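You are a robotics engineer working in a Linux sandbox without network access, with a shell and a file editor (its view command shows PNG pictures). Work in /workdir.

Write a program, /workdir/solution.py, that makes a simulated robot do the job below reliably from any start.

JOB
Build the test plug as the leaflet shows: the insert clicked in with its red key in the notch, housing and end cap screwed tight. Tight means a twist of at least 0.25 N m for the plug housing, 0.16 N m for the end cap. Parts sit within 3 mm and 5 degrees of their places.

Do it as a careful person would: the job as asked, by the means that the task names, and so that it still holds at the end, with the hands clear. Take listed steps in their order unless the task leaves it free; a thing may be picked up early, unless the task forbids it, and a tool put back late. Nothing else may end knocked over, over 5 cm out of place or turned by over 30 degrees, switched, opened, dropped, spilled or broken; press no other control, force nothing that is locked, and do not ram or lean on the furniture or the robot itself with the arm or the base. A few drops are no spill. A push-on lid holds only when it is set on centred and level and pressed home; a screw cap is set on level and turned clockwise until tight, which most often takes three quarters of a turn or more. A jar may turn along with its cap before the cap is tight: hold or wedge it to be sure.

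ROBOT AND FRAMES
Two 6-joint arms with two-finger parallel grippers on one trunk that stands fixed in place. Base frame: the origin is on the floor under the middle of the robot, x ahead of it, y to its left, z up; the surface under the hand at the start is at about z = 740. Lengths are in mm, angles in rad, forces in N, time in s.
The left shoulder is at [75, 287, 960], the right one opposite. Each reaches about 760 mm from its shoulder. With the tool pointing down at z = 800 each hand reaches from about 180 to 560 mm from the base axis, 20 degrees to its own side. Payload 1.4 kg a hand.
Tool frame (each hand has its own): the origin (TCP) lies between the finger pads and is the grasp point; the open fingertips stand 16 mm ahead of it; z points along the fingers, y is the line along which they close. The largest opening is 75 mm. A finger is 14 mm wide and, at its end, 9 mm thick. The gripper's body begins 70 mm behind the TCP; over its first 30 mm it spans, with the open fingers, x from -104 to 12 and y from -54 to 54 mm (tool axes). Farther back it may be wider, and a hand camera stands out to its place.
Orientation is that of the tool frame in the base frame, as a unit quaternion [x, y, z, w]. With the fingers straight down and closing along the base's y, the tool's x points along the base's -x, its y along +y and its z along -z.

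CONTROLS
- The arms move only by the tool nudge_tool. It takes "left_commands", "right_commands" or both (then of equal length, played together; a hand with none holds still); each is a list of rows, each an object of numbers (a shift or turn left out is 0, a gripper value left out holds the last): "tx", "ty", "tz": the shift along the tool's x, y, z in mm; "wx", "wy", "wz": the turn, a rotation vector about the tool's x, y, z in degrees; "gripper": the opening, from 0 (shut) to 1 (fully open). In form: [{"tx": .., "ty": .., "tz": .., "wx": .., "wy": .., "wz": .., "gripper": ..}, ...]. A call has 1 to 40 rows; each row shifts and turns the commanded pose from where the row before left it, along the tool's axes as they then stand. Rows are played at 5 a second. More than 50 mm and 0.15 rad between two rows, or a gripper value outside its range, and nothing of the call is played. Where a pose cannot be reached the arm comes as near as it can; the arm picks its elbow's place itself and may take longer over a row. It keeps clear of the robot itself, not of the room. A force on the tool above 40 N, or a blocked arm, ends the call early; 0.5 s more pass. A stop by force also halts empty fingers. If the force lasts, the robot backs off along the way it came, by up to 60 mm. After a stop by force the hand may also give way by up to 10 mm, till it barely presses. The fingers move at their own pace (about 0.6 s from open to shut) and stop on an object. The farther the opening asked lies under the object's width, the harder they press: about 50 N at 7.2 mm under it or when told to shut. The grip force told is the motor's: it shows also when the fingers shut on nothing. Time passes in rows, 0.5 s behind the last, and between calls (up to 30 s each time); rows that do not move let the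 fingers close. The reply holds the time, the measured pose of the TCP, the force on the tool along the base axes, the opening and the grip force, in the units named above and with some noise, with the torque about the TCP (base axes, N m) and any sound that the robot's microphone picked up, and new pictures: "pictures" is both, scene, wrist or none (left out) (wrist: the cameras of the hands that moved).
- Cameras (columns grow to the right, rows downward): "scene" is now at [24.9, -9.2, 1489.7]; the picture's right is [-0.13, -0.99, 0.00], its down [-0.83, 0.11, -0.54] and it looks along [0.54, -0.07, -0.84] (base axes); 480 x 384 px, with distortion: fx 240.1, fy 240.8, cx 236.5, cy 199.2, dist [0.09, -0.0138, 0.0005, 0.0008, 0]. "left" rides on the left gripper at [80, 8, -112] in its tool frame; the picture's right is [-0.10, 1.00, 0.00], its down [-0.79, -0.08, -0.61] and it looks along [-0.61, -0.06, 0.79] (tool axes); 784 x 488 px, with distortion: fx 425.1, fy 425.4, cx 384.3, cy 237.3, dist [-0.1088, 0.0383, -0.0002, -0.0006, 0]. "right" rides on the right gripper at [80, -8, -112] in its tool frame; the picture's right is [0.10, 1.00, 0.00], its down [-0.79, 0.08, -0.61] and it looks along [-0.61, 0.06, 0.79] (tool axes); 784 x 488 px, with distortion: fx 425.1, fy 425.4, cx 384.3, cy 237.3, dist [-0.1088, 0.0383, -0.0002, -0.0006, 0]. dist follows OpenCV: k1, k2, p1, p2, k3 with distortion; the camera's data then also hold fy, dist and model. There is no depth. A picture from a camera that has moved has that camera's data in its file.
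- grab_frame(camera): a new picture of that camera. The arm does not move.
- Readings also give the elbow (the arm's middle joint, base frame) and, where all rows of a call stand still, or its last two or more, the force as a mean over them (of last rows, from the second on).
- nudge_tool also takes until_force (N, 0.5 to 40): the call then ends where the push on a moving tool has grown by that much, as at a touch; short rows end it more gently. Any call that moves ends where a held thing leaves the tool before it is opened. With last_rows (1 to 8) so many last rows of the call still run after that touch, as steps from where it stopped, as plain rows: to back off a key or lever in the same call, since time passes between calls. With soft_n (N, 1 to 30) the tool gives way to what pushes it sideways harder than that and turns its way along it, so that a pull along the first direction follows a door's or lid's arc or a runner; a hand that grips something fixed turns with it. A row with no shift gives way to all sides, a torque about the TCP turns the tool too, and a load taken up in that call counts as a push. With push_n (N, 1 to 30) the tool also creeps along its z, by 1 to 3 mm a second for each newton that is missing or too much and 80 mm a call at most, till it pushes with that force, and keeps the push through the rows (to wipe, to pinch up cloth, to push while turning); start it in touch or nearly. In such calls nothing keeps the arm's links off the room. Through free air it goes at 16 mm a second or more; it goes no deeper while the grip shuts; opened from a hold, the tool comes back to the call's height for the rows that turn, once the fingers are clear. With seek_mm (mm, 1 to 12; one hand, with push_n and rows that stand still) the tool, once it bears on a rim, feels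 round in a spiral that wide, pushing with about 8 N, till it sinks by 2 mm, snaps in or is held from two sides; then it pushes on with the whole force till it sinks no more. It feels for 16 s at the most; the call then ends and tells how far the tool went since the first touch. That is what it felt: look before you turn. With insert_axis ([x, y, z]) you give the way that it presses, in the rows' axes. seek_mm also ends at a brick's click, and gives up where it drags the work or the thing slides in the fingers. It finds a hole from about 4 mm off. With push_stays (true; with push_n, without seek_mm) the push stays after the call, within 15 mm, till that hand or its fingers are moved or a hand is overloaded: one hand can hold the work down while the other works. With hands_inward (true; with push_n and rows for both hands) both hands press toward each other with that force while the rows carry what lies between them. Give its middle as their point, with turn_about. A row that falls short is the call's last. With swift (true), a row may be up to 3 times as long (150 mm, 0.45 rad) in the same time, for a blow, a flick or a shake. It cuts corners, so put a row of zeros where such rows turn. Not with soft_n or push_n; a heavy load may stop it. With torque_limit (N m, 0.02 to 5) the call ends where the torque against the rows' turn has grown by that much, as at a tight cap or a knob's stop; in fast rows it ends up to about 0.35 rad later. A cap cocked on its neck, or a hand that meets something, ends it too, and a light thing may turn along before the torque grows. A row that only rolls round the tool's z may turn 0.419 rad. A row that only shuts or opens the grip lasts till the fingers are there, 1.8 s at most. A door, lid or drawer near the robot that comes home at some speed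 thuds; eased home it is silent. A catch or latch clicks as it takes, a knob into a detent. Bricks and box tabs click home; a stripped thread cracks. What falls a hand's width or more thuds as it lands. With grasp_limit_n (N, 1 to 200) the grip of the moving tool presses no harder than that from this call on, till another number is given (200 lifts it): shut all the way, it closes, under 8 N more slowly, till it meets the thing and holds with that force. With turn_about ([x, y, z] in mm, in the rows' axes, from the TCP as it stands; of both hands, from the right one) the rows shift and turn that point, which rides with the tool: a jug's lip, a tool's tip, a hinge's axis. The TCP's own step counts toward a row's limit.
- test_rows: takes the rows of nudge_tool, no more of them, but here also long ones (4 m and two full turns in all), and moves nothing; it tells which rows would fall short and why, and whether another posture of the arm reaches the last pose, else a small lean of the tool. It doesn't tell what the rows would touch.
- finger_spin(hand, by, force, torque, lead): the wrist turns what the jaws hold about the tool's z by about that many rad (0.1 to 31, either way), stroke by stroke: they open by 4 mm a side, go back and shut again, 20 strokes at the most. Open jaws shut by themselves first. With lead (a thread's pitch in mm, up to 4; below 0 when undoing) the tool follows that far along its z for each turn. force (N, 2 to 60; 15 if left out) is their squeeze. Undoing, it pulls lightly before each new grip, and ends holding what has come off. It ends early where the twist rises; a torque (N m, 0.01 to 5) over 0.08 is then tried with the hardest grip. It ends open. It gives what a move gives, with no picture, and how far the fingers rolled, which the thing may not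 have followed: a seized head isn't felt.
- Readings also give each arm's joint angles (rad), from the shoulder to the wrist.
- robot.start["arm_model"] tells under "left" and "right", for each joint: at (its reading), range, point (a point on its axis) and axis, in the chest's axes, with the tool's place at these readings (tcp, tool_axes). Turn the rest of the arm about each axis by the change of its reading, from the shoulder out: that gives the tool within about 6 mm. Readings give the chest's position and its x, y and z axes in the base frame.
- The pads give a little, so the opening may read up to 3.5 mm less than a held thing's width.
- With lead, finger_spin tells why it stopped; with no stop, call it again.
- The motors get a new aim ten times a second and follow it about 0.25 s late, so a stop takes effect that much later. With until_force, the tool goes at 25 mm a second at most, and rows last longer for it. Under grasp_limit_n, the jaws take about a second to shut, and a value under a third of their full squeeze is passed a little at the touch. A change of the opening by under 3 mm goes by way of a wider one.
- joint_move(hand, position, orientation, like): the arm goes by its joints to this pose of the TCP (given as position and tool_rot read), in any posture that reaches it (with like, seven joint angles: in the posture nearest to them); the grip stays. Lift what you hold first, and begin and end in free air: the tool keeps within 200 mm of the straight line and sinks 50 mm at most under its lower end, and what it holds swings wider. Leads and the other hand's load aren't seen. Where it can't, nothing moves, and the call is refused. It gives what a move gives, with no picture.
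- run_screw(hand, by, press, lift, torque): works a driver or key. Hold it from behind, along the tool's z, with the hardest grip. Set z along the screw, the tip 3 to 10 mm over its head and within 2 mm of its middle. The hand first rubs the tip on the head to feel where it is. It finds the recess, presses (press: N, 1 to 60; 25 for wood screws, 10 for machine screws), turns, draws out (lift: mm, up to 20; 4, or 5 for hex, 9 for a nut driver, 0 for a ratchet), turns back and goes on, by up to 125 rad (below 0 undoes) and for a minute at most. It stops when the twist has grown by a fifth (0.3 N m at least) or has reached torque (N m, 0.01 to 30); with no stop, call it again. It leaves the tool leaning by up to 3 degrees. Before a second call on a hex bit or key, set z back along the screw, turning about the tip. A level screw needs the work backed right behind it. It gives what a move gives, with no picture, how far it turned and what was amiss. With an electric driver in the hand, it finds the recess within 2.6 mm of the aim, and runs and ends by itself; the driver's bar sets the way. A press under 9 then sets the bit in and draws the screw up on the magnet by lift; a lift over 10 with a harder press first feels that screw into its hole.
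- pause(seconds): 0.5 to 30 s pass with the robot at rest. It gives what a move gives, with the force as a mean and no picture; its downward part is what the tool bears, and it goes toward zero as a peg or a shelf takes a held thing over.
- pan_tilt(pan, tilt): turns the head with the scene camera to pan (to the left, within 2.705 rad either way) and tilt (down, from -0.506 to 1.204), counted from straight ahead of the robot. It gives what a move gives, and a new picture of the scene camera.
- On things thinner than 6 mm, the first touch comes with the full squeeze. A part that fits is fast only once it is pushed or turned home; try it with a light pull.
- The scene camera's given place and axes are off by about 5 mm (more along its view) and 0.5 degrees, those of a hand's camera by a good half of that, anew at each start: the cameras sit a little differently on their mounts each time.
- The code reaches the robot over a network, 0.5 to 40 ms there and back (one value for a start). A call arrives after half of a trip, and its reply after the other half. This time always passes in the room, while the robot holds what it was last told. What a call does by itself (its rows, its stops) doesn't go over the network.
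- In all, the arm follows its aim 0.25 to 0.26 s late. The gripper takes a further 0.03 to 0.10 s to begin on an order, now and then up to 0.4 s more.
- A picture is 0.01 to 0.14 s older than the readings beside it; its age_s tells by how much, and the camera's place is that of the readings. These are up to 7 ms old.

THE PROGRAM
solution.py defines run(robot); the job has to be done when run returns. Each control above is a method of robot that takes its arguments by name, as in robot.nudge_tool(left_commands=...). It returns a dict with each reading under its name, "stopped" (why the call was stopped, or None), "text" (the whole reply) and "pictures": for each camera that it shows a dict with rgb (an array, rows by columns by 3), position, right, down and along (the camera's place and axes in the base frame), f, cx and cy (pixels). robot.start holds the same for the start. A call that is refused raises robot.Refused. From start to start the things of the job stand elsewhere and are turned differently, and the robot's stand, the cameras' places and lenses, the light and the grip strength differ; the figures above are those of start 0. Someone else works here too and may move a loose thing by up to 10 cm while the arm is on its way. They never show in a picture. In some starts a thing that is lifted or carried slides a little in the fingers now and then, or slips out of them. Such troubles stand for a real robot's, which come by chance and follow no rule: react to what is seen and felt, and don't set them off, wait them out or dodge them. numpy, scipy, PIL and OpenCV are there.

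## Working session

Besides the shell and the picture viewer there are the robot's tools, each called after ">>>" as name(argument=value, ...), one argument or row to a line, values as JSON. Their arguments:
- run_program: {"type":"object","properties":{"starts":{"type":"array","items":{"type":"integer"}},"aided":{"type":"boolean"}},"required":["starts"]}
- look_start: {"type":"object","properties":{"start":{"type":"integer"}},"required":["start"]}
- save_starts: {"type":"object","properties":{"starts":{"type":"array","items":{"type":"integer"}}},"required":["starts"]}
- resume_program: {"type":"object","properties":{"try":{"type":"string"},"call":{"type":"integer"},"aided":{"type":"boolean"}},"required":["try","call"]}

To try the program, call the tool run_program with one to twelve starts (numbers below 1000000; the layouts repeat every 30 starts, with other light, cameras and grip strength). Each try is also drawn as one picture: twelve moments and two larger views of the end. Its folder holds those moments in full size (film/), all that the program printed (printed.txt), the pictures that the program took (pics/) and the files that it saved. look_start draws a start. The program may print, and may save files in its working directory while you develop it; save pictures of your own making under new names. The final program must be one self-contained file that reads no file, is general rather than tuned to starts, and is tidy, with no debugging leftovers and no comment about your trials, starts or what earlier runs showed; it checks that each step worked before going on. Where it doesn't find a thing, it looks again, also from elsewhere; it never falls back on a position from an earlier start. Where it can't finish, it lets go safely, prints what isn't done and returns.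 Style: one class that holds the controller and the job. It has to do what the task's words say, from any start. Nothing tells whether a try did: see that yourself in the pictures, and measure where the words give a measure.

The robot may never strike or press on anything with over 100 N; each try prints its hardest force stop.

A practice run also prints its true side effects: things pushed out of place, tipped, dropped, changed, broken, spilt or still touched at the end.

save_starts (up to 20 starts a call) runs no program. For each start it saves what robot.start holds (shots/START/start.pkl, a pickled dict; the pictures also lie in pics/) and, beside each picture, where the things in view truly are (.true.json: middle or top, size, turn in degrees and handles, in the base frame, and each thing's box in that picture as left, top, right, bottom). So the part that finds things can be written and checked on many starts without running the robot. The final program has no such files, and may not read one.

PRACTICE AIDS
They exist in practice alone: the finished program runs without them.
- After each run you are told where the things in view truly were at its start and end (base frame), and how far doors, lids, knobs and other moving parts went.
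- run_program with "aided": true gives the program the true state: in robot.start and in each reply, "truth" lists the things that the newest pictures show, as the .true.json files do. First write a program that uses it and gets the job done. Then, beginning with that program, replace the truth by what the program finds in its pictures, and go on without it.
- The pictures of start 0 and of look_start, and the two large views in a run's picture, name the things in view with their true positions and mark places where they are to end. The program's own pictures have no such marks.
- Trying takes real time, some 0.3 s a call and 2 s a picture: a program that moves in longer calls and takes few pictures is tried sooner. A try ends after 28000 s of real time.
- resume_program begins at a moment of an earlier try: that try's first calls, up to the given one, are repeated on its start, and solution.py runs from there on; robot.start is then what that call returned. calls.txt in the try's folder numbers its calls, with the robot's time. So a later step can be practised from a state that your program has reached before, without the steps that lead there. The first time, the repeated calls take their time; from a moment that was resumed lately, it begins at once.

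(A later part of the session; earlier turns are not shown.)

```bash
cd /workdir; ls; ls dev; cat solution.py; ls runs | tail -15; wc -l dev/{vis,arm,scene,near,room,ctl}.py
```

```text
dev
final.py
pics
runs
shots
solution.py
start0
view
__pycache__
arm.py
armerr.py
ba0.py
base0.py
build.py
cal.pkl
cal.py
calfit.py
calib.py
calposes.pkl
caps.pkl
collect.py
collect2.py
ctl.py
ctl_v1.py
ctl_v2.py
ctl_v3.py
ctl_v4.py
ctl_v5.py
ctl_v6.py
ctl_v7.py
d036.pkl
d036.py
data.py
dbg.py
e1.py
e10.py
e11.py
e12.py
e13.py
e14.py
e2.py
e3.py
e4.py
e5.py
e6.py
e7.py
e8.py
e9.py
edlib.py
envelope.py
exp.py
fing.py
fixshape.py
full.py
geo.py
jo.pkl
jo.py
jo2.py
kin.py
looks.py
meta.py
mont.py
near.py
near_v1.py
near_v2.py
near_v7.py
ov.py
ovs.py
parts.py
plant.py
plant2.py
plant3.py
plant4.py
probe.py
prof.py
pv.py
ringcal.py
room.py
rv.py
safety_1.py
scene.py
scenes.pkl
shape.py
sm.py
st.py
st_c_stop.pkl
st_cap_on.pkl
st_cap_over.pkl
st_cap_set.pkl
st_h0.pkl
st_h1.pkl
st_h2.pkl
st_h3.pkl
st_h4.pkl
st_h_stop.pkl
st_housing_on.pkl
st_housing_over.pkl
st_ins_in.pkl
st_ins_look.pkl
st_ins_over.pkl
st_ring_done.pkl
st_ring_over.pkl
st_sleeve_done.pkl
st_sleeve_over.pkl
stub.py
summ.py
t036.py
t1.py
t143.py
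t151.py
t170.py
t2.py
tbody.py
tcap.py
tcap2.py
tcap3.py
tfall.py
tfar.py
tfix.py
tmem.py
tnear.py
tplan.py
tprobe.py
treach.py
trec.py
tring.py
tscene.py
tscene2.py
tscene3.py
tsv.py
vis.py
vis_old.py
vis_v1.py
vis_v2.py
x_cap.py
x_drop.py
x_pop.py
x_ring.py
x_st.py
z1.py
import sys; sys.path.insert(0,'/workdir/dev')
from full import run
054_start173
055_start170
056_start170
057_start151
057_start161
057_start163
057_start164
057_start167
057_start170
057_start172
057_start176
057_start178
057_start179
057_start180
057_start182
   457 dev/vis.py
    49 dev/arm.py
   182 dev/scene.py
   125 dev/near.py
    54 dev/room.py
  1011 dev/ctl.py
  1878 total
```

```bash
cd /workdir; sed -n 1,520p dev/ctl.py
```

```text
import itertools
from room import *

HANDS = ("left", "right")
MOUNTS = {"left": frame((79.92, 7.87, -112.06), (-0.496, -0.5474, 1.6015)),
          "right": frame((80.08, -7.96, -111.48), (-0.5335, -0.4835, 1.4155))}
FOLDED = np.array([-1.0, -0.25, 1.75, 1.25, 1.57, 0.0])
SLOP = np.array([0.016, 0.025, 0.038, 0.028, 0.022, 0.022])
BODY = [block(frame(), 168, 430, 790, 910)] + [block(frame((60, y, 0)), 0, 0, 0, 1000, 90) for y in (-300, 300)]
WIDE = 75.0
PITCH = 1.5
BEYOND = 3.0
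HOVER = 27.0
NEAR, FAR = 42.0, 110.0


# For each part, in the leaflet's order. It is held at grip above its foot, with the fingertips no lower than tips.
# The other heights are those of its foot in the fixture's frame: it is lined up at the gate to within play, has gone on
# when it is below past, and is let go at rest. A fit shows it if it beats score.
PARTS = {
    "ring": SimpleNamespace(grip=5.2, tips=-10.5, gate=78.0, play=0.9, past=71.4, rest=65.5, score=0.42, torque=0),
    "insert": SimpleNamespace(grip=34.5, tips=23.7, gate=78.0, play=0.7, past=66.0, rest=57.5, score=0.45, torque=0),
    "sleeve": SimpleNamespace(grip=13.0, tips=0.0, gate=102.0, play=0.45, past=90.7, rest=87.7, score=0.63, torque=0),
    "housing": SimpleNamespace(grip=24.0, tips=0.0, gate=114.0, play=0.9, past=71.4, rest=69.4, score=0.63, torque=0.5),
    "cap": SimpleNamespace(grip=12.0, tips=0.0, gate=130.0, play=0.8, past=122.0, rest=118.0, score=0.5, torque=0.4),
}


def grasps(name):
    """Tool poses in a part's frame, by azimuth and tilt, that hold it across its axis.

    The flat grasps that reach farthest are set higher, to keep the hand's camera off the bench.
    """
    rise = {"ring": 3 * (np.cos(TILTS) - 1), "insert": 5 * np.minimum(np.abs(TILTS), 0.45)}.get(
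        name, np.interp(np.degrees(np.abs(TILTS)), (50, 57, 63, 70), (0, 4.5, 4.5, 0)))
    return raised(pointing(AZIMUTHS[:, None], TILTS), PARTS[name].grip + rise) @ frame((0, 0, -10))


def width_of(name):
    return 2 * SIZES[name][0]


def fingertips(name):
    return hand_balls(width_of(name))[:8, :3]


def upright(pose):
    """The pose turned by the shortest way till its z points up."""
    lean = np.cross(pose[:3, 2], UP)
    return frame(pose[:3, 3], unit(lean) * np.arccos(np.clip(pose[2, 2], -1, 1))) @ frame(rotvec=turn_of(pose))


def sits(pose, height):
    """Whether a pose in the fixture's frame is on its axis, upright, and at this height."""
    return pose is not None and np.linalg.norm(pose[:3, 3] - height * UP) < 2.4 and pose[2, 2] > np.cos(0.07)


def is_plain(pose, span):
    """Whether a part was found standing, and near where it was expected, so that one picture will do."""
    return span == NEAR and pose[2, 2] > 0.92


def alike(name, pose, other):
    """Whether two poses of a part agree in place and direction."""
    return np.linalg.norm(middle_of(name, pose) - middle_of(name, other)) < 15 and abs(pose[:3, 2] @ other[:3, 2]) > 0.85


def eased(length, last):
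    """Marks from 0 to length, at most 1 apart, that gather speed and slow down again to steps of last."""
    for count in itertools.count(1):
        index = np.minimum(np.arange(count), 30)
        steps = np.minimum(last * np.minimum(2.0 ** index, 1.3 ** index[::-1]), 1)
        if steps.sum() >= length:
            return np.r_[0, np.cumsum(steps)] * length / steps.sum()


def rows_along(arm, path, pace, finish):
    """Rows that lead through a list of true joint angles, by at most pace (mm) each and by finish at the end."""
    fine = np.vstack([np.linspace(a, b, 8, endpoint=False) for a, b in zip(path, path[1:])] + [path[-1]])
    poses = chain(arm, fine)[0]
    gaps = gap_between(poses[:-1], poses[1:])
    length = np.r_[0, np.cumsum(np.maximum(np.linalg.norm(gaps[:, :3], axis=1) / pace,
                                           np.linalg.norm(gaps[:, 3:], axis=1) / min(0.135, pace / 100)) + 1e-9)]
    marks = eased(length[-1], finish / pace)
    poses = chain(arm, np.stack([np.interp(marks, length, angles) for angles in (fine - arm.errors).T], axis=1))[0]
    steps = inverse(poses[:-1]) @ poses[1:]
    return [dict(zip(("tx", "ty", "tz", "wx", "wy", "wz"), row.tolist()))
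            for row in np.hstack([steps[:, :3, 3], np.degrees(turn_of(steps))])]


def partway(start, end, part):
    """The poses at a part (or parts) of the straight way from one pose to another."""
    step = np.asarray(part)[..., None] * gap_between(start, end)
    return frame(start[:3, 3] + step[..., :3], step[..., 3:]) @ frame(rotvec=turn_of(start))


def cheapest(cost):
    return np.unravel_index(np.argmin(cost), cost.shape)


class PlugBuilder:
    """Builds the test plug. Steps that go wrong raise RuntimeError, and are then tried again from a new look."""

    def __init__(self, robot):
        self.robot, self.reading = robot, robot.start
        chest = frame_of_axes(self.reading["chest position"], self.reading["chest axes"])
        self.arms = {hand: make_arm(self.reading["arm_model"][hand], chest) for hand in HANDS}
        for hand, arm in self.arms.items():
            arm.mount = find_mount(make_view(self.reading["pictures"][hand]), MOUNTS[hand], self.opening(hand))
            arm.sightings, arm.slack, arm.acquainted = [], np.eye(4), False
        self.bench = None
        self.built, self.loose, self.known, self.shunned = {}, {}, {}, {}
        self.todo, self.hand, self.held, self.astray, self.clicked = list(PARTS), HANDS[0], None, None, False
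        self.random, self.setbacks = np.random.default_rng(0), 0

    # Moving

    def opening(self, hand):
        return self.reading[hand + "_gripper_width"]

    def joints(self, hand):
        """The arm's true joint angles, from the finer reading of the tool's pose."""
        arm, scale = self.arms[hand], np.array([1, 1, 1, 100, 100, 100])
        read = frame(self.reading[hand + "_position"], Rotation.from_quat(self.reading[hand + "_tool_rot"]).as_rotvec())
        joints = np.array(self.reading[hand + "_joint angles"])[arm.used]
        tools, _, motion = chain(arm, joints[None])
        motion = motion[0] * scale
        return joints + arm.errors + np.linalg.solve(motion @ motion.T + 400 * np.eye(6),
                                                     motion @ (gap_between(tools[0], read) * scale))

    def tool(self, hand):
        arm = self.arms[hand]
        return chain(arm, self.joints(hand)[None])[0][0] @ arm.slack

    def listen(self, reply):
        """Keeps track of the insert's catch, which snaps as it takes and pops as it lets go. Returns the reply."""
        text = reply.get("text") or ""
        if "snap" in text or "pop" in text:
            self.clicked = text.rfind("snap") > text.rfind("pop")
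        return reply

    def send(self, hand, rows, **options):
        for first in range(0, len(rows), 40):
            self.reading = self.listen(self.robot.nudge_tool(**{hand + "_commands": rows[first:first + 40]}, **options))
            if self.held and self.opening(hand) < width_of(self.held.name) - 7:
                name, self.held = self.held.name, None
                if np.linalg.norm((self.tool(hand) - self.bench.fixture)[:2, 3]) < 110:
                    self.astray = name
                raise RuntimeError(f"the {name} slipped out of the fingers")
            if "out of reach" in self.reading["text"]:
                raise RuntimeError(f"the {hand} arm fell short")
            if self.reading["stopped"]:
                if "torque_limit" in options and "torque" in self.reading["stopped"]:
                    return
                raise RuntimeError(f"the {hand} arm was stopped: {self.reading['stopped']}")

    def follow(self, hand, path, pace=40.0, finish=4.0, opening=None, rest=0, **options):
        """Moves through a list of true joint angles."""
        rows = rows_along(self.arms[hand], np.vstack([self.joints(hand), path]), pace, finish)
        if opening is not None:
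            rows[0]["gripper"] = min(opening / WIDE, 1.0)
        self.send(hand, rows + [{}] * rest, **options)

    def line(self, hand, goal, start=None):
        """Joint angles along the straight way to a pose, as far as the arm can follow it, and whether it can."""
        arm, seed = self.arms[hand], self.joints(hand) if start is None else start
        here = chain(arm, seed[None])[0][0]
        gap = gap_between(here, goal)
        count = 2 + int(max(np.linalg.norm(gap[:3]) / 15, np.linalg.norm(gap[3:]) / 0.1))
        path, reached = solve(arm, partway(here, goal, np.linspace(0, 1, count)[1:]), seed, 0.01)
        return path, reached.all()

    def glide(self, hand, goal, pace=8.0):
        path, reached = self.line(hand, goal @ inverse(self.arms[hand].slack))
        if not reached:
            raise RuntimeError(f"the {hand} arm does not reach")
        self.follow(hand, path, pace, 0.8)

    def swoop(self, hand, goal, senses=None, slop=SLOP):
        """Comes to a pose slowly from above.

        The joints stick, so each comes in the sense in which it will turn next, as the tool goes on down, and in the
        same sense every time. Returns these senses.
        """
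        arm, here = self.arms[hand], self.joints(hand)
        (above, there), reached = solve(arm, raised(goal @ inverse(arm.slack), [15, 0]), here, 0.01)
        if not reached.all():
            raise RuntimeError(f"the {hand} arm does not reach")
        senses = np.where(there > above, 1, -1) if senses is None else senses
        back = there - senses * np.maximum(senses * (there - above), slop)
        self.send(hand, rows_along(arm, [here, back], 7, 3) + rows_along(arm, [back, above, there], 3, 0.5) + [{}])
        return senses

    def settle(self, hand, goal, tolerance=1.5, tries=4):
        """Makes up for what the soft joints have left of the way to a pose."""
        for _ in range(tries):
            gap, nearer = gap_between(self.tool(hand), goal), partway(self.tool(hand), goal, 0.9)
            if np.linalg.norm(gap * (0.7, 0.7, 1, 30, 30, 30)) < tolerance:
                return
            if gap[2] > 0.7 * tolerance:
                self.swoop(hand, nearer, slop=0)
            else:
                self.glide(hand, nearer, 3)

    def lift(self, hand, height, pace=12.0):
        goal = raised(self.tool(hand) @ inverse(self.arms[hand].slack), height)
        self.follow(hand, self.line(hand, goal)[0], pace, pace / 3)

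    def grip(self, hand, opening):
        self.send(hand, [{"gripper": min(opening / WIDE, 1.0)}, {}])

    def shut(self, hand, name):
        """Shuts the fingers on a part; on the ring slowly, since it rolls over easily."""
        openings = np.arange(self.opening(hand) - 3, width_of(name) - 8, -2.0) if name == "ring" else []
        self.send(hand, [{"gripper": float(opening / WIDE)} for opening in [*openings, 0]] + [{}])
        if abs(self.opening(hand) + 1.5 - width_of(name)) > 3.5:
            raise RuntimeError(f"the fingers missed the {name}")

    def drums(self):
        """The plug's shape, with room on top for a part that may have caught there."""
        drums = plug_drums(self.built)
        return drums + [(21, drums[-1][1] + 55)] * bool(self.astray and self.astray not in self.known)

    def obstacles(self, without=None):
        """What stands on the bench. The fixture counts as high as it is built, unless the hand is to work on it."""
        bench = self.bench
        things = BODY + [block(bench.leaflet @ frame(rotvec=(0, -SHEET_LEAN, 0)) @ frame((-55, 0, 0)), 59, 216, -60, 303),
                         block(bench.leaflet @ frame((-130, 0, 0)), 65, 216, 0, 100),
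                         block(bench.fixture, 31, 37, 0, BLOCK + 1), block(bench.fixture, 41, 30, 0, 27)]
        things += [block(bench.board @ frame((0, side * 740, 0)), 500, 300, 0, 120) for side in (-1, 1)]
        if without != "plug":
            things += [block(bench.fixture, 0, 0, 0, top, radius + 1) for radius, top in self.drums()]
        for name, pose in self.loose.items():
            if name != without:
                sure = pose is self.known.get(name)
                radius, height = SIZES["housing" if name == "sleeve" and not sure else name]
                doubt = 1 if sure else 6
                things.append(block(pose, 0, 0, -doubt, height + doubt, radius + doubt))
        return things

    def ground(self):
        """The bench, the fixture's plate and its bolts, the peg board and the rails across its middle."""
        board = self.bench.board
        rails = frame((self.known["ring"] - board)[:3, 3] * (1, 1, 0)) @ board if self.on_rails("ring") else board
        return [block(frame(), 2000, 2000, 0, TABLE), block(board, BOARD[0], BOARD[1], -50, BOARD[2]),
                block(rails, 31, 15, 0, RAILS + 3), block(self.bench.fixture, 52, 67, -50, PLATE + 2)
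                ] + [block(self.bench.fixture @ frame(bolt), 0, 0, 0, 16, 9) for bolt in grid_of((-38, 38), (-53, 53), [0])]

    def room(self, hand, joints, balls, obstacles):
        """For rows of joint angles: how far the hand (or other balls) and the forearm stay from the obstacles."""
        poses, places, _ = chain(self.arms[hand], joints)
        forearm = places[:, 3:4] + np.array([0, 0.25, 0.5, 0.75])[:, None] * (places[:, 2:3] - places[:, 3:4])
        points = np.float32(np.concatenate([apply(poses, balls[:, :3]), forearm], axis=1))
        return (clearance(points, obstacles) - np.r_[balls[:, 3], [52] * 4]).min(axis=1)

    def travel(self, hand, goal, opening=None):
        """Goes to joint angles by the lowest way that keeps clear of everything. A part is carried low and slowly."""
        arm, start = self.arms[hand], self.joints(hand)
        balls, floor, dip = hand_balls(max(self.opening(hand), opening or 0)), [block(frame(), 2000, 2000, 0, TABLE + 45)], 0
        if self.held:
            balls = np.vstack([balls, np.pad(hull_of(self.held.name, self.held.pose)[::3], ((0, 0), (0, 1)))])
            floor, dip = self.ground(), 6
        rises, ways = 14.0 * np.arange(-dip, 16), []
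        up, down = (solve(arm, raised(chain(arm, joints[None])[0][0], rises), joints, 0.01)[0] for joints in (start, goal))
        up[dip], down[dip] = start, goal
        stages = np.linspace(0, 1, 5 + int(np.linalg.norm((goal - start) * (30, 30, 25, 15, 15, 10))))
        for fold in (0, 0.3, 0.6, 1):
            grid = np.linspace(up, down, len(stages))
            grid[..., 1:] += (FOLDED[1:] - grid[..., 1:]) * fold * np.minimum(1, 1.3 * np.sin(np.pi * stages))[:, None, None]
            gaps, heights = (self.room(hand, grid.reshape(-1, 6), balls, some).reshape(len(stages), -1) for some in (self.obstacles(), floor))
            cost = 1 + np.maximum(heights, 0) / (30 if self.held else 300) + (np.maximum(30 - np.minimum(gaps, heights + 5), 0) / 4) ** 2
            way = cheapest_way(cost, dip)
            ways.append((gaps.ravel()[way].min() - min(gaps[0, dip] - 15, gaps[-1, dip] - 15, 0), grid.reshape(-1, 6)[way]))
            if ways[-1][0] > 12:
                break
        gap, way = max(ways, key=lambda way: way[0])
        if gap < 3:
            raise RuntimeError(f"there is no clear way for the {hand} arm")
        arm.slack = np.eye(4)
        self.follow(hand, way, 20 if self.held else 40, opening=opening, rest=1)

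    def travel_to(self, hand, pose, opening=None):
        joints, reached = solve(self.arms[hand], pose[None], margin=0.02)
        if not reached[0]:
            raise RuntimeError(f"the {hand} arm does not reach")
        self.travel(hand, joints[0], opening)

    def park(self, hand):
        """Folds the arm away to its side, out of the head camera's view."""
        joints = self.joints(hand)
        if np.abs(joints - FOLDED).max() < 0.2:
            return
        if self.bench is None:
            self.follow(hand, [np.r_[joints[0], FOLDED[1:]], FOLDED])
        else:
            self.travel(hand, FOLDED)

    def engage(self, hand):
        """Clears the other arm away and gets this one ready for work."""
        self.park(HANDS[hand == HANDS[0]])
        self.hand = hand
        if not self.arms[hand].acquainted:
            self.acquaint(hand)

    def strain(self, poses, opening, obstacles, lift=30):
        """A cost for each hand and tool pose: infinite where the arm cannot work there, higher where room is short."""
        flat, balls = poses.reshape(-1, 4, 4), hand_balls(opening)
        cost = np.full((len(HANDS), len(flat)), np.inf)
        for row, (hand, arm) in zip(cost, self.arms.items()):
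            outward = flat[:, :3, 3] - arm.points[0]
            index = np.flatnonzero((np.linalg.norm(outward, axis=1) < 780) & (flat[:, 2, 2] < -0.45))
            joints, reached = solve(arm, flat[index], margin=0.1)
            index, joints = index[reached], joints[reached]
            if len(index):
                spare = [solve(arm, frame(further * unit(outward[index] * (1, 1, 0)) + lift * UP) @ flat[index], joints, 0.04)[1]
                         for further in (3, 10, 18)]
                gap, height, body = (self.room(hand, joints, balls, some) for some in (obstacles, self.ground(), BODY))
                gap = np.minimum(gap, body - 10)
                tight = np.minimum(joints - arm.low - arm.errors, arm.high + arm.errors - joints).min(axis=1)
                row[index] = np.where(spare[0] & (gap > 0) & (height > -3), 4 * ~spare[1] + 2 * ~spare[2] + 6 * share(gap, 14, 0) ** 2
                                      + 4 * share(height, 4, -3) + share(tight, 0.3, 0.1), np.inf)
        cost += self.random.uniform(0, min(self.setbacks, 3), cost.shape)
        return cost.reshape((len(HANDS),) + poses.shape[:-2])

    # Looking

    def look(self, hand):
        arm = self.arms[hand]
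        view = make_view(self.listen(self.robot.grab_frame(camera=hand))["pictures"][hand])
        view.pose = self.tool(hand) @ arm.mount
        hide_gripper(view, arm.mount, self.opening(hand))
        return view

    def look_from_head(self):
        for hand in (self.hand,) + HANDS:
            self.park(hand)
        view = make_view(self.listen(self.robot.grab_frame(camera="scene"))["pictures"]["scene"])
        view.pose[:3, 3] += self.bench.shift if self.bench else 0
        return view

    def find_bench(self):
        """Finds the peg board, the fixture, the leaflet and the bench's edge, turning the head if need be."""
        for pan in (None, 0.0, -0.5, 0.5, -0.25, 0.25):
            if pan is not None:
                self.robot.pan_tilt(pan=pan, tilt=1.0)
            view = self.look_from_head()
            board, board_rating = find_board(view)
            fixture, fixture_rating = find_fixture(view, board @ frame((190, 0, FOOT)), (130, 260, np.pi), (8, 8, 0.13))
            leaflet, leaflet_rating = find_leaflet(view, board)
            if board_rating > 0.7 and fixture_rating > 0.72 and leaflet_rating > 0.2:
                self.bench = SimpleNamespace(board=board, fixture=fixture, leaflet=leaflet, shift=np.zeros(3),
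                                             brink=find_brink(view, board, fixture)[0], first=fixture)
                return
        raise RuntimeError("the fixture and its peg board were not found")

    def note_spots(self, view):
        """Takes the places of the loose parts from a picture; a known pose is kept where it agrees."""
        hide_scenery(view, self.bench.fixture, self.bench.leaflet, max(top for _, top in self.drums()))
        names = [name for name in PARTS if name not in self.built]
        for name, (pose, rating) in find_spots(view, self.bench, names, self.shunned, self.known).items():
            if name in self.known and np.linalg.norm((middle_of(name, self.known[name]) - pose[:3, 3])[:2]) < 30:
                self.loose[name] = self.known[name]
            elif rating > 0.06:
                self.loose[name] = pose

    def blindness(self, poses, target, without=None):
        """A cost for each tool pose, higher where something stands between the hand's camera and a point."""
        eyes = (poses @ MOUNTS["left"])[..., None, :3, 3]
        points = np.float32(target + np.linspace(0.3, 0.9, 9)[:, None] * (eyes - target))
        return 4 * share(clearance(points, self.obstacles(without)).min(axis=-1), 15, 0)

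    def viewpoints(self, target, distance, used):
        """Tool poses from which a hand's camera sees a point, and a cost for each hand and pose, higher near used ones."""
        tilts = np.radians([0, 12, 25, 38])[:, None]
        sight = apply(MOUNTS["left"], distance * unit([0, -0.12, 1])) * (1, 0, 1)
        poses = frame(target) @ pointing(AZIMUTHS, tilts) @ frame(-sight)
        cost = self.strain(poses, WIDE, [(pose, half + 8, radius) for pose, half, radius in self.obstacles()], 0)
        for pose in used:
            cost += 5 * share(np.linalg.norm(turn_of(poses @ inverse(pose)), axis=-1), 1.3, 0)
        return poses, cost + 3 * tilts + self.blindness(poses, target)

    def view_place(self, target, distance, used=()):
        """A picture of a point, from the hand that gets to it best."""
        poses, cost = self.viewpoints(target, distance, used)
        cost[HANDS.index(self.hand)] -= 1
        if np.isinf(cost.min()):
            return None
        best = cheapest(cost)
        self.engage(HANDS[best[0]])
        self.travel_to(self.hand, poses[best[1:]], WIDE)
        return self.look(self.hand)

    def built_but(self, name):
        return {other: z for other, z in self.built.items() if other != name}

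    def refit(self, view, name, pose, span, shift, rise, lean):
        """Fits a part near a pose that is known to within a shift and a rise (mm), and a lean (rad)."""
        outline = outline_at_fixture(name, inverse(self.bench.fixture) @ pose, self.built_but(name))
        result = snap(view, outline, pose, span, (shift, shift, rise, lean, lean, lean), SIZES[name][1] / 2, 1 + int(span > 4))
        if name == "insert":
            result.pose = find_spin(view, result.pose)
        return result

    def sight_fixture(self, hand, view, wide=False, without=None):
        """Fits the fixture in a hand's picture, and so learns where the hand truly is."""
        arm, guess = self.arms[hand], self.bench.fixture

        def outline(eye):
            return fixture_outline(eye, self.built_but(without))

        if wide:
            guess = find_fixture(view, guess, (55, 55, 0.2), (4, 4, 0.05))[0]
            fits = [snap(view, outline, guess @ frame(rotvec=turn * UP), 9, (15, 15, 15, 0.08, 0.08, 0.08), RIM) for turn in (0, np.pi)]
        else:
            fits = [snap(view, outline, guess, 9, (5, 5, 5, 0.02, 0.02, 0.02), RIM, 1)]
            if fits[0].score < 0.72:
                fits.append(snap(view, outline, guess, 14, (12, 12, 12, 0.05, 0.05, 0.05), RIM, 3))
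        best = max(fits, key=lambda result: result.merit)
        self.trace("fixture", view, best, outline)
        if best.score < 0.5 or best.share < 0.2:
            return False
        if wide and best is fits[1]:
            self.bench.fixture = self.bench.fixture @ frame(rotvec=np.pi * UP)
            self.bench.first = self.bench.first @ frame(rotvec=np.pi * UP)
        seen, joints = inverse(best.pose) @ self.tool(hand), self.joints(hand) - arm.errors
        if best.share > 0.6 and all(np.abs(joints - earlier).max() > 0.25 for earlier, _ in arm.sightings):
            arm.sightings.append((joints, seen))
            self.calibrate()
        arm.slack = inverse(chain(arm, self.joints(hand)[None])[0][0]) @ self.bench.fixture @ seen
        view.pose = self.tool(hand) @ arm.mount
        return True

    def calibrate(self):
        """Finds the errors of the joints' readings and the fixture's place that agree best with all sightings."""
        bench = self.bench

        def misfit(values):
            fixture = frame(values[12:15]) @ bench.first @ frame(rotvec=values[15] * UP)
            gaps = [gap_between(chain(arm, np.array([joints for joints, _ in arm.sightings]) + errors)[0],
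                                fixture @ np.array([seen for _, seen in arm.sightings])) / (1.2, 1.2, 1.2, 0.006, 0.006, 0.006)
                    for arm, errors in zip(self.arms.values(), (values[:6], values[6:12])) if arm.sightings]
            return np.r_[np.vstack(gaps).ravel(), values / np.r_[[0.02, 0.02, 0.02, 0.04, 0.04, 0.04] * 2, 8, 8, 1, 0.03]]

        values = least_squares(misfit, np.zeros(16), loss="soft_l1", f_scale=2, x_scale="jac").x
        for arm, errors in zip(self.arms.values(), (values[:6], values[6:12])):
            arm.errors = errors
        move = frame(np.r_[values[12:14], 0] - bench.shift)
        bench.board, bench.leaflet, bench.brink = move @ bench.board, move @ bench.leaflet, move @ bench.brink
        for pose in {id(pose): pose for pose in [*self.loose.values(), *self.known.values()]}.values():
            pose[:] = move @ pose
        bench.fixture = frame(values[12:15]) @ bench.first @ frame(rotvec=values[15] * UP)
        bench.shift = np.r_[values[12:14], 0]

    def acquaint(self, hand):
        """Looks at the fixture from several sides, till the errors of this arm are known."""
        arm, visited = self.arms[hand], []
        while len(arm.sightings) < 3 and len(visited) < 6:
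            poses, cost = self.viewpoints(apply(self.bench.fixture, (0, 0, BLOCK)), 250 + 25 * (len(visited) // 3), visited)
            cost = cost[HANDS.index(hand)]
            if np.isinf(cost.min()):
                break
            visited.append(poses[cheapest(cost)])
            self.travel_to(hand, visited[-1], WIDE)
            self.sight_fixture(hand, self.look(hand), wide=True)
        arm.acquainted = True

    def support(self, name, places):
        """The height of what a part rests on at a place, or at each of several."""
        x, y = np.abs(apply(inverse(self.bench.board), places)[..., :2]).T
        return TABLE + np.where((name == "ring") & (x < 25) & (y < 18), RAILS, BOARD[2] * ((x < BOARD[0]) & (y < BOARD[1])))

    def places_round(self, name, middle, span):
        """The places within a span where a part may rest: on the bench, but not in the fixture or behind the leaflet."""
        steps, bench = np.arange(-span, span + 0.1, 3.0), self.bench
        places = grid_of(steps, steps, [0]) + middle
        places[:, 2] = 0.8 * self.support(name, places) + 0.2 * (TABLE + 4)
        taken = [block(bench.fixture, 55, 70, -50, 50), block(bench.leaflet @ frame((-100, 0, 0)), 108, 216, -50, 50)]
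        return places[(clearance(places, taken) > 0) & (apply(inverse(bench.brink), places)[:, 0] < 0)]

    def on_rails(self, name):
        return name in self.known and self.support(name, self.known[name][:3, 3]) == TABLE + RAILS

    def note(self, name, pose):
        """Keeps a part's pose, set down on what it rests on."""
        level = pose[2, 2] > np.cos(0.07)
        pose = upright(pose) if level else pose
        floor = self.support(name, middle_of(name, pose)) if level or abs(pose[2, 2]) < 0.05 else TABLE + 1
        self.loose[name] = self.known[name] = raised(pose, floor - hull_of(name, pose)[:, 2].min())

    def identify(self, view, name, place, span):
        """A part's pose within a span of a place, or None. If the other grey part stands there, that is left out."""
        places, twin = self.places_round(name, place, span), TWINS.get(name)
        if not len(places):
            return None
        result = recognise(view, name, places)
        self.trace("examine", view, {name: result})
        if twin and twin not in self.built:
            other = recognise(view, twin, places)
            self.trace("twin", view, {twin: other})
            if other.merit > max(result.merit, PARTS[twin].score):
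                if is_plain(other.pose, span):
                    self.note(twin, other.pose)
                hide(view, hull_of(twin, inverse(view.pose) @ other.pose), 3)
                result = recognise(view, name, places)
                self.trace("again", view, {name: result})
        return result.pose if result.merit > PARTS[name].score else None

    def examine(self, name):
        """Looks closely round the place where a part is thought to be. Returns whether it is there.

        A part that lies, or that has been moved, must show in the same place from two sides.
        """
        spot = place = middle_of(name, self.loose[name])
        used, found = [], []
        while len(used) < 2 + min(len(found), 2) and (view := self.view_place(np.r_[place[:2], TABLE + 18], 215, used)):
            used.append(self.tool(self.hand))
            for span in (NEAR, FAR):
                pose = self.identify(view, name, place, span)
                if pose is not None:
                    if any(alike(name, pose, other) for other in found) or is_plain(pose, span) and not found:
```

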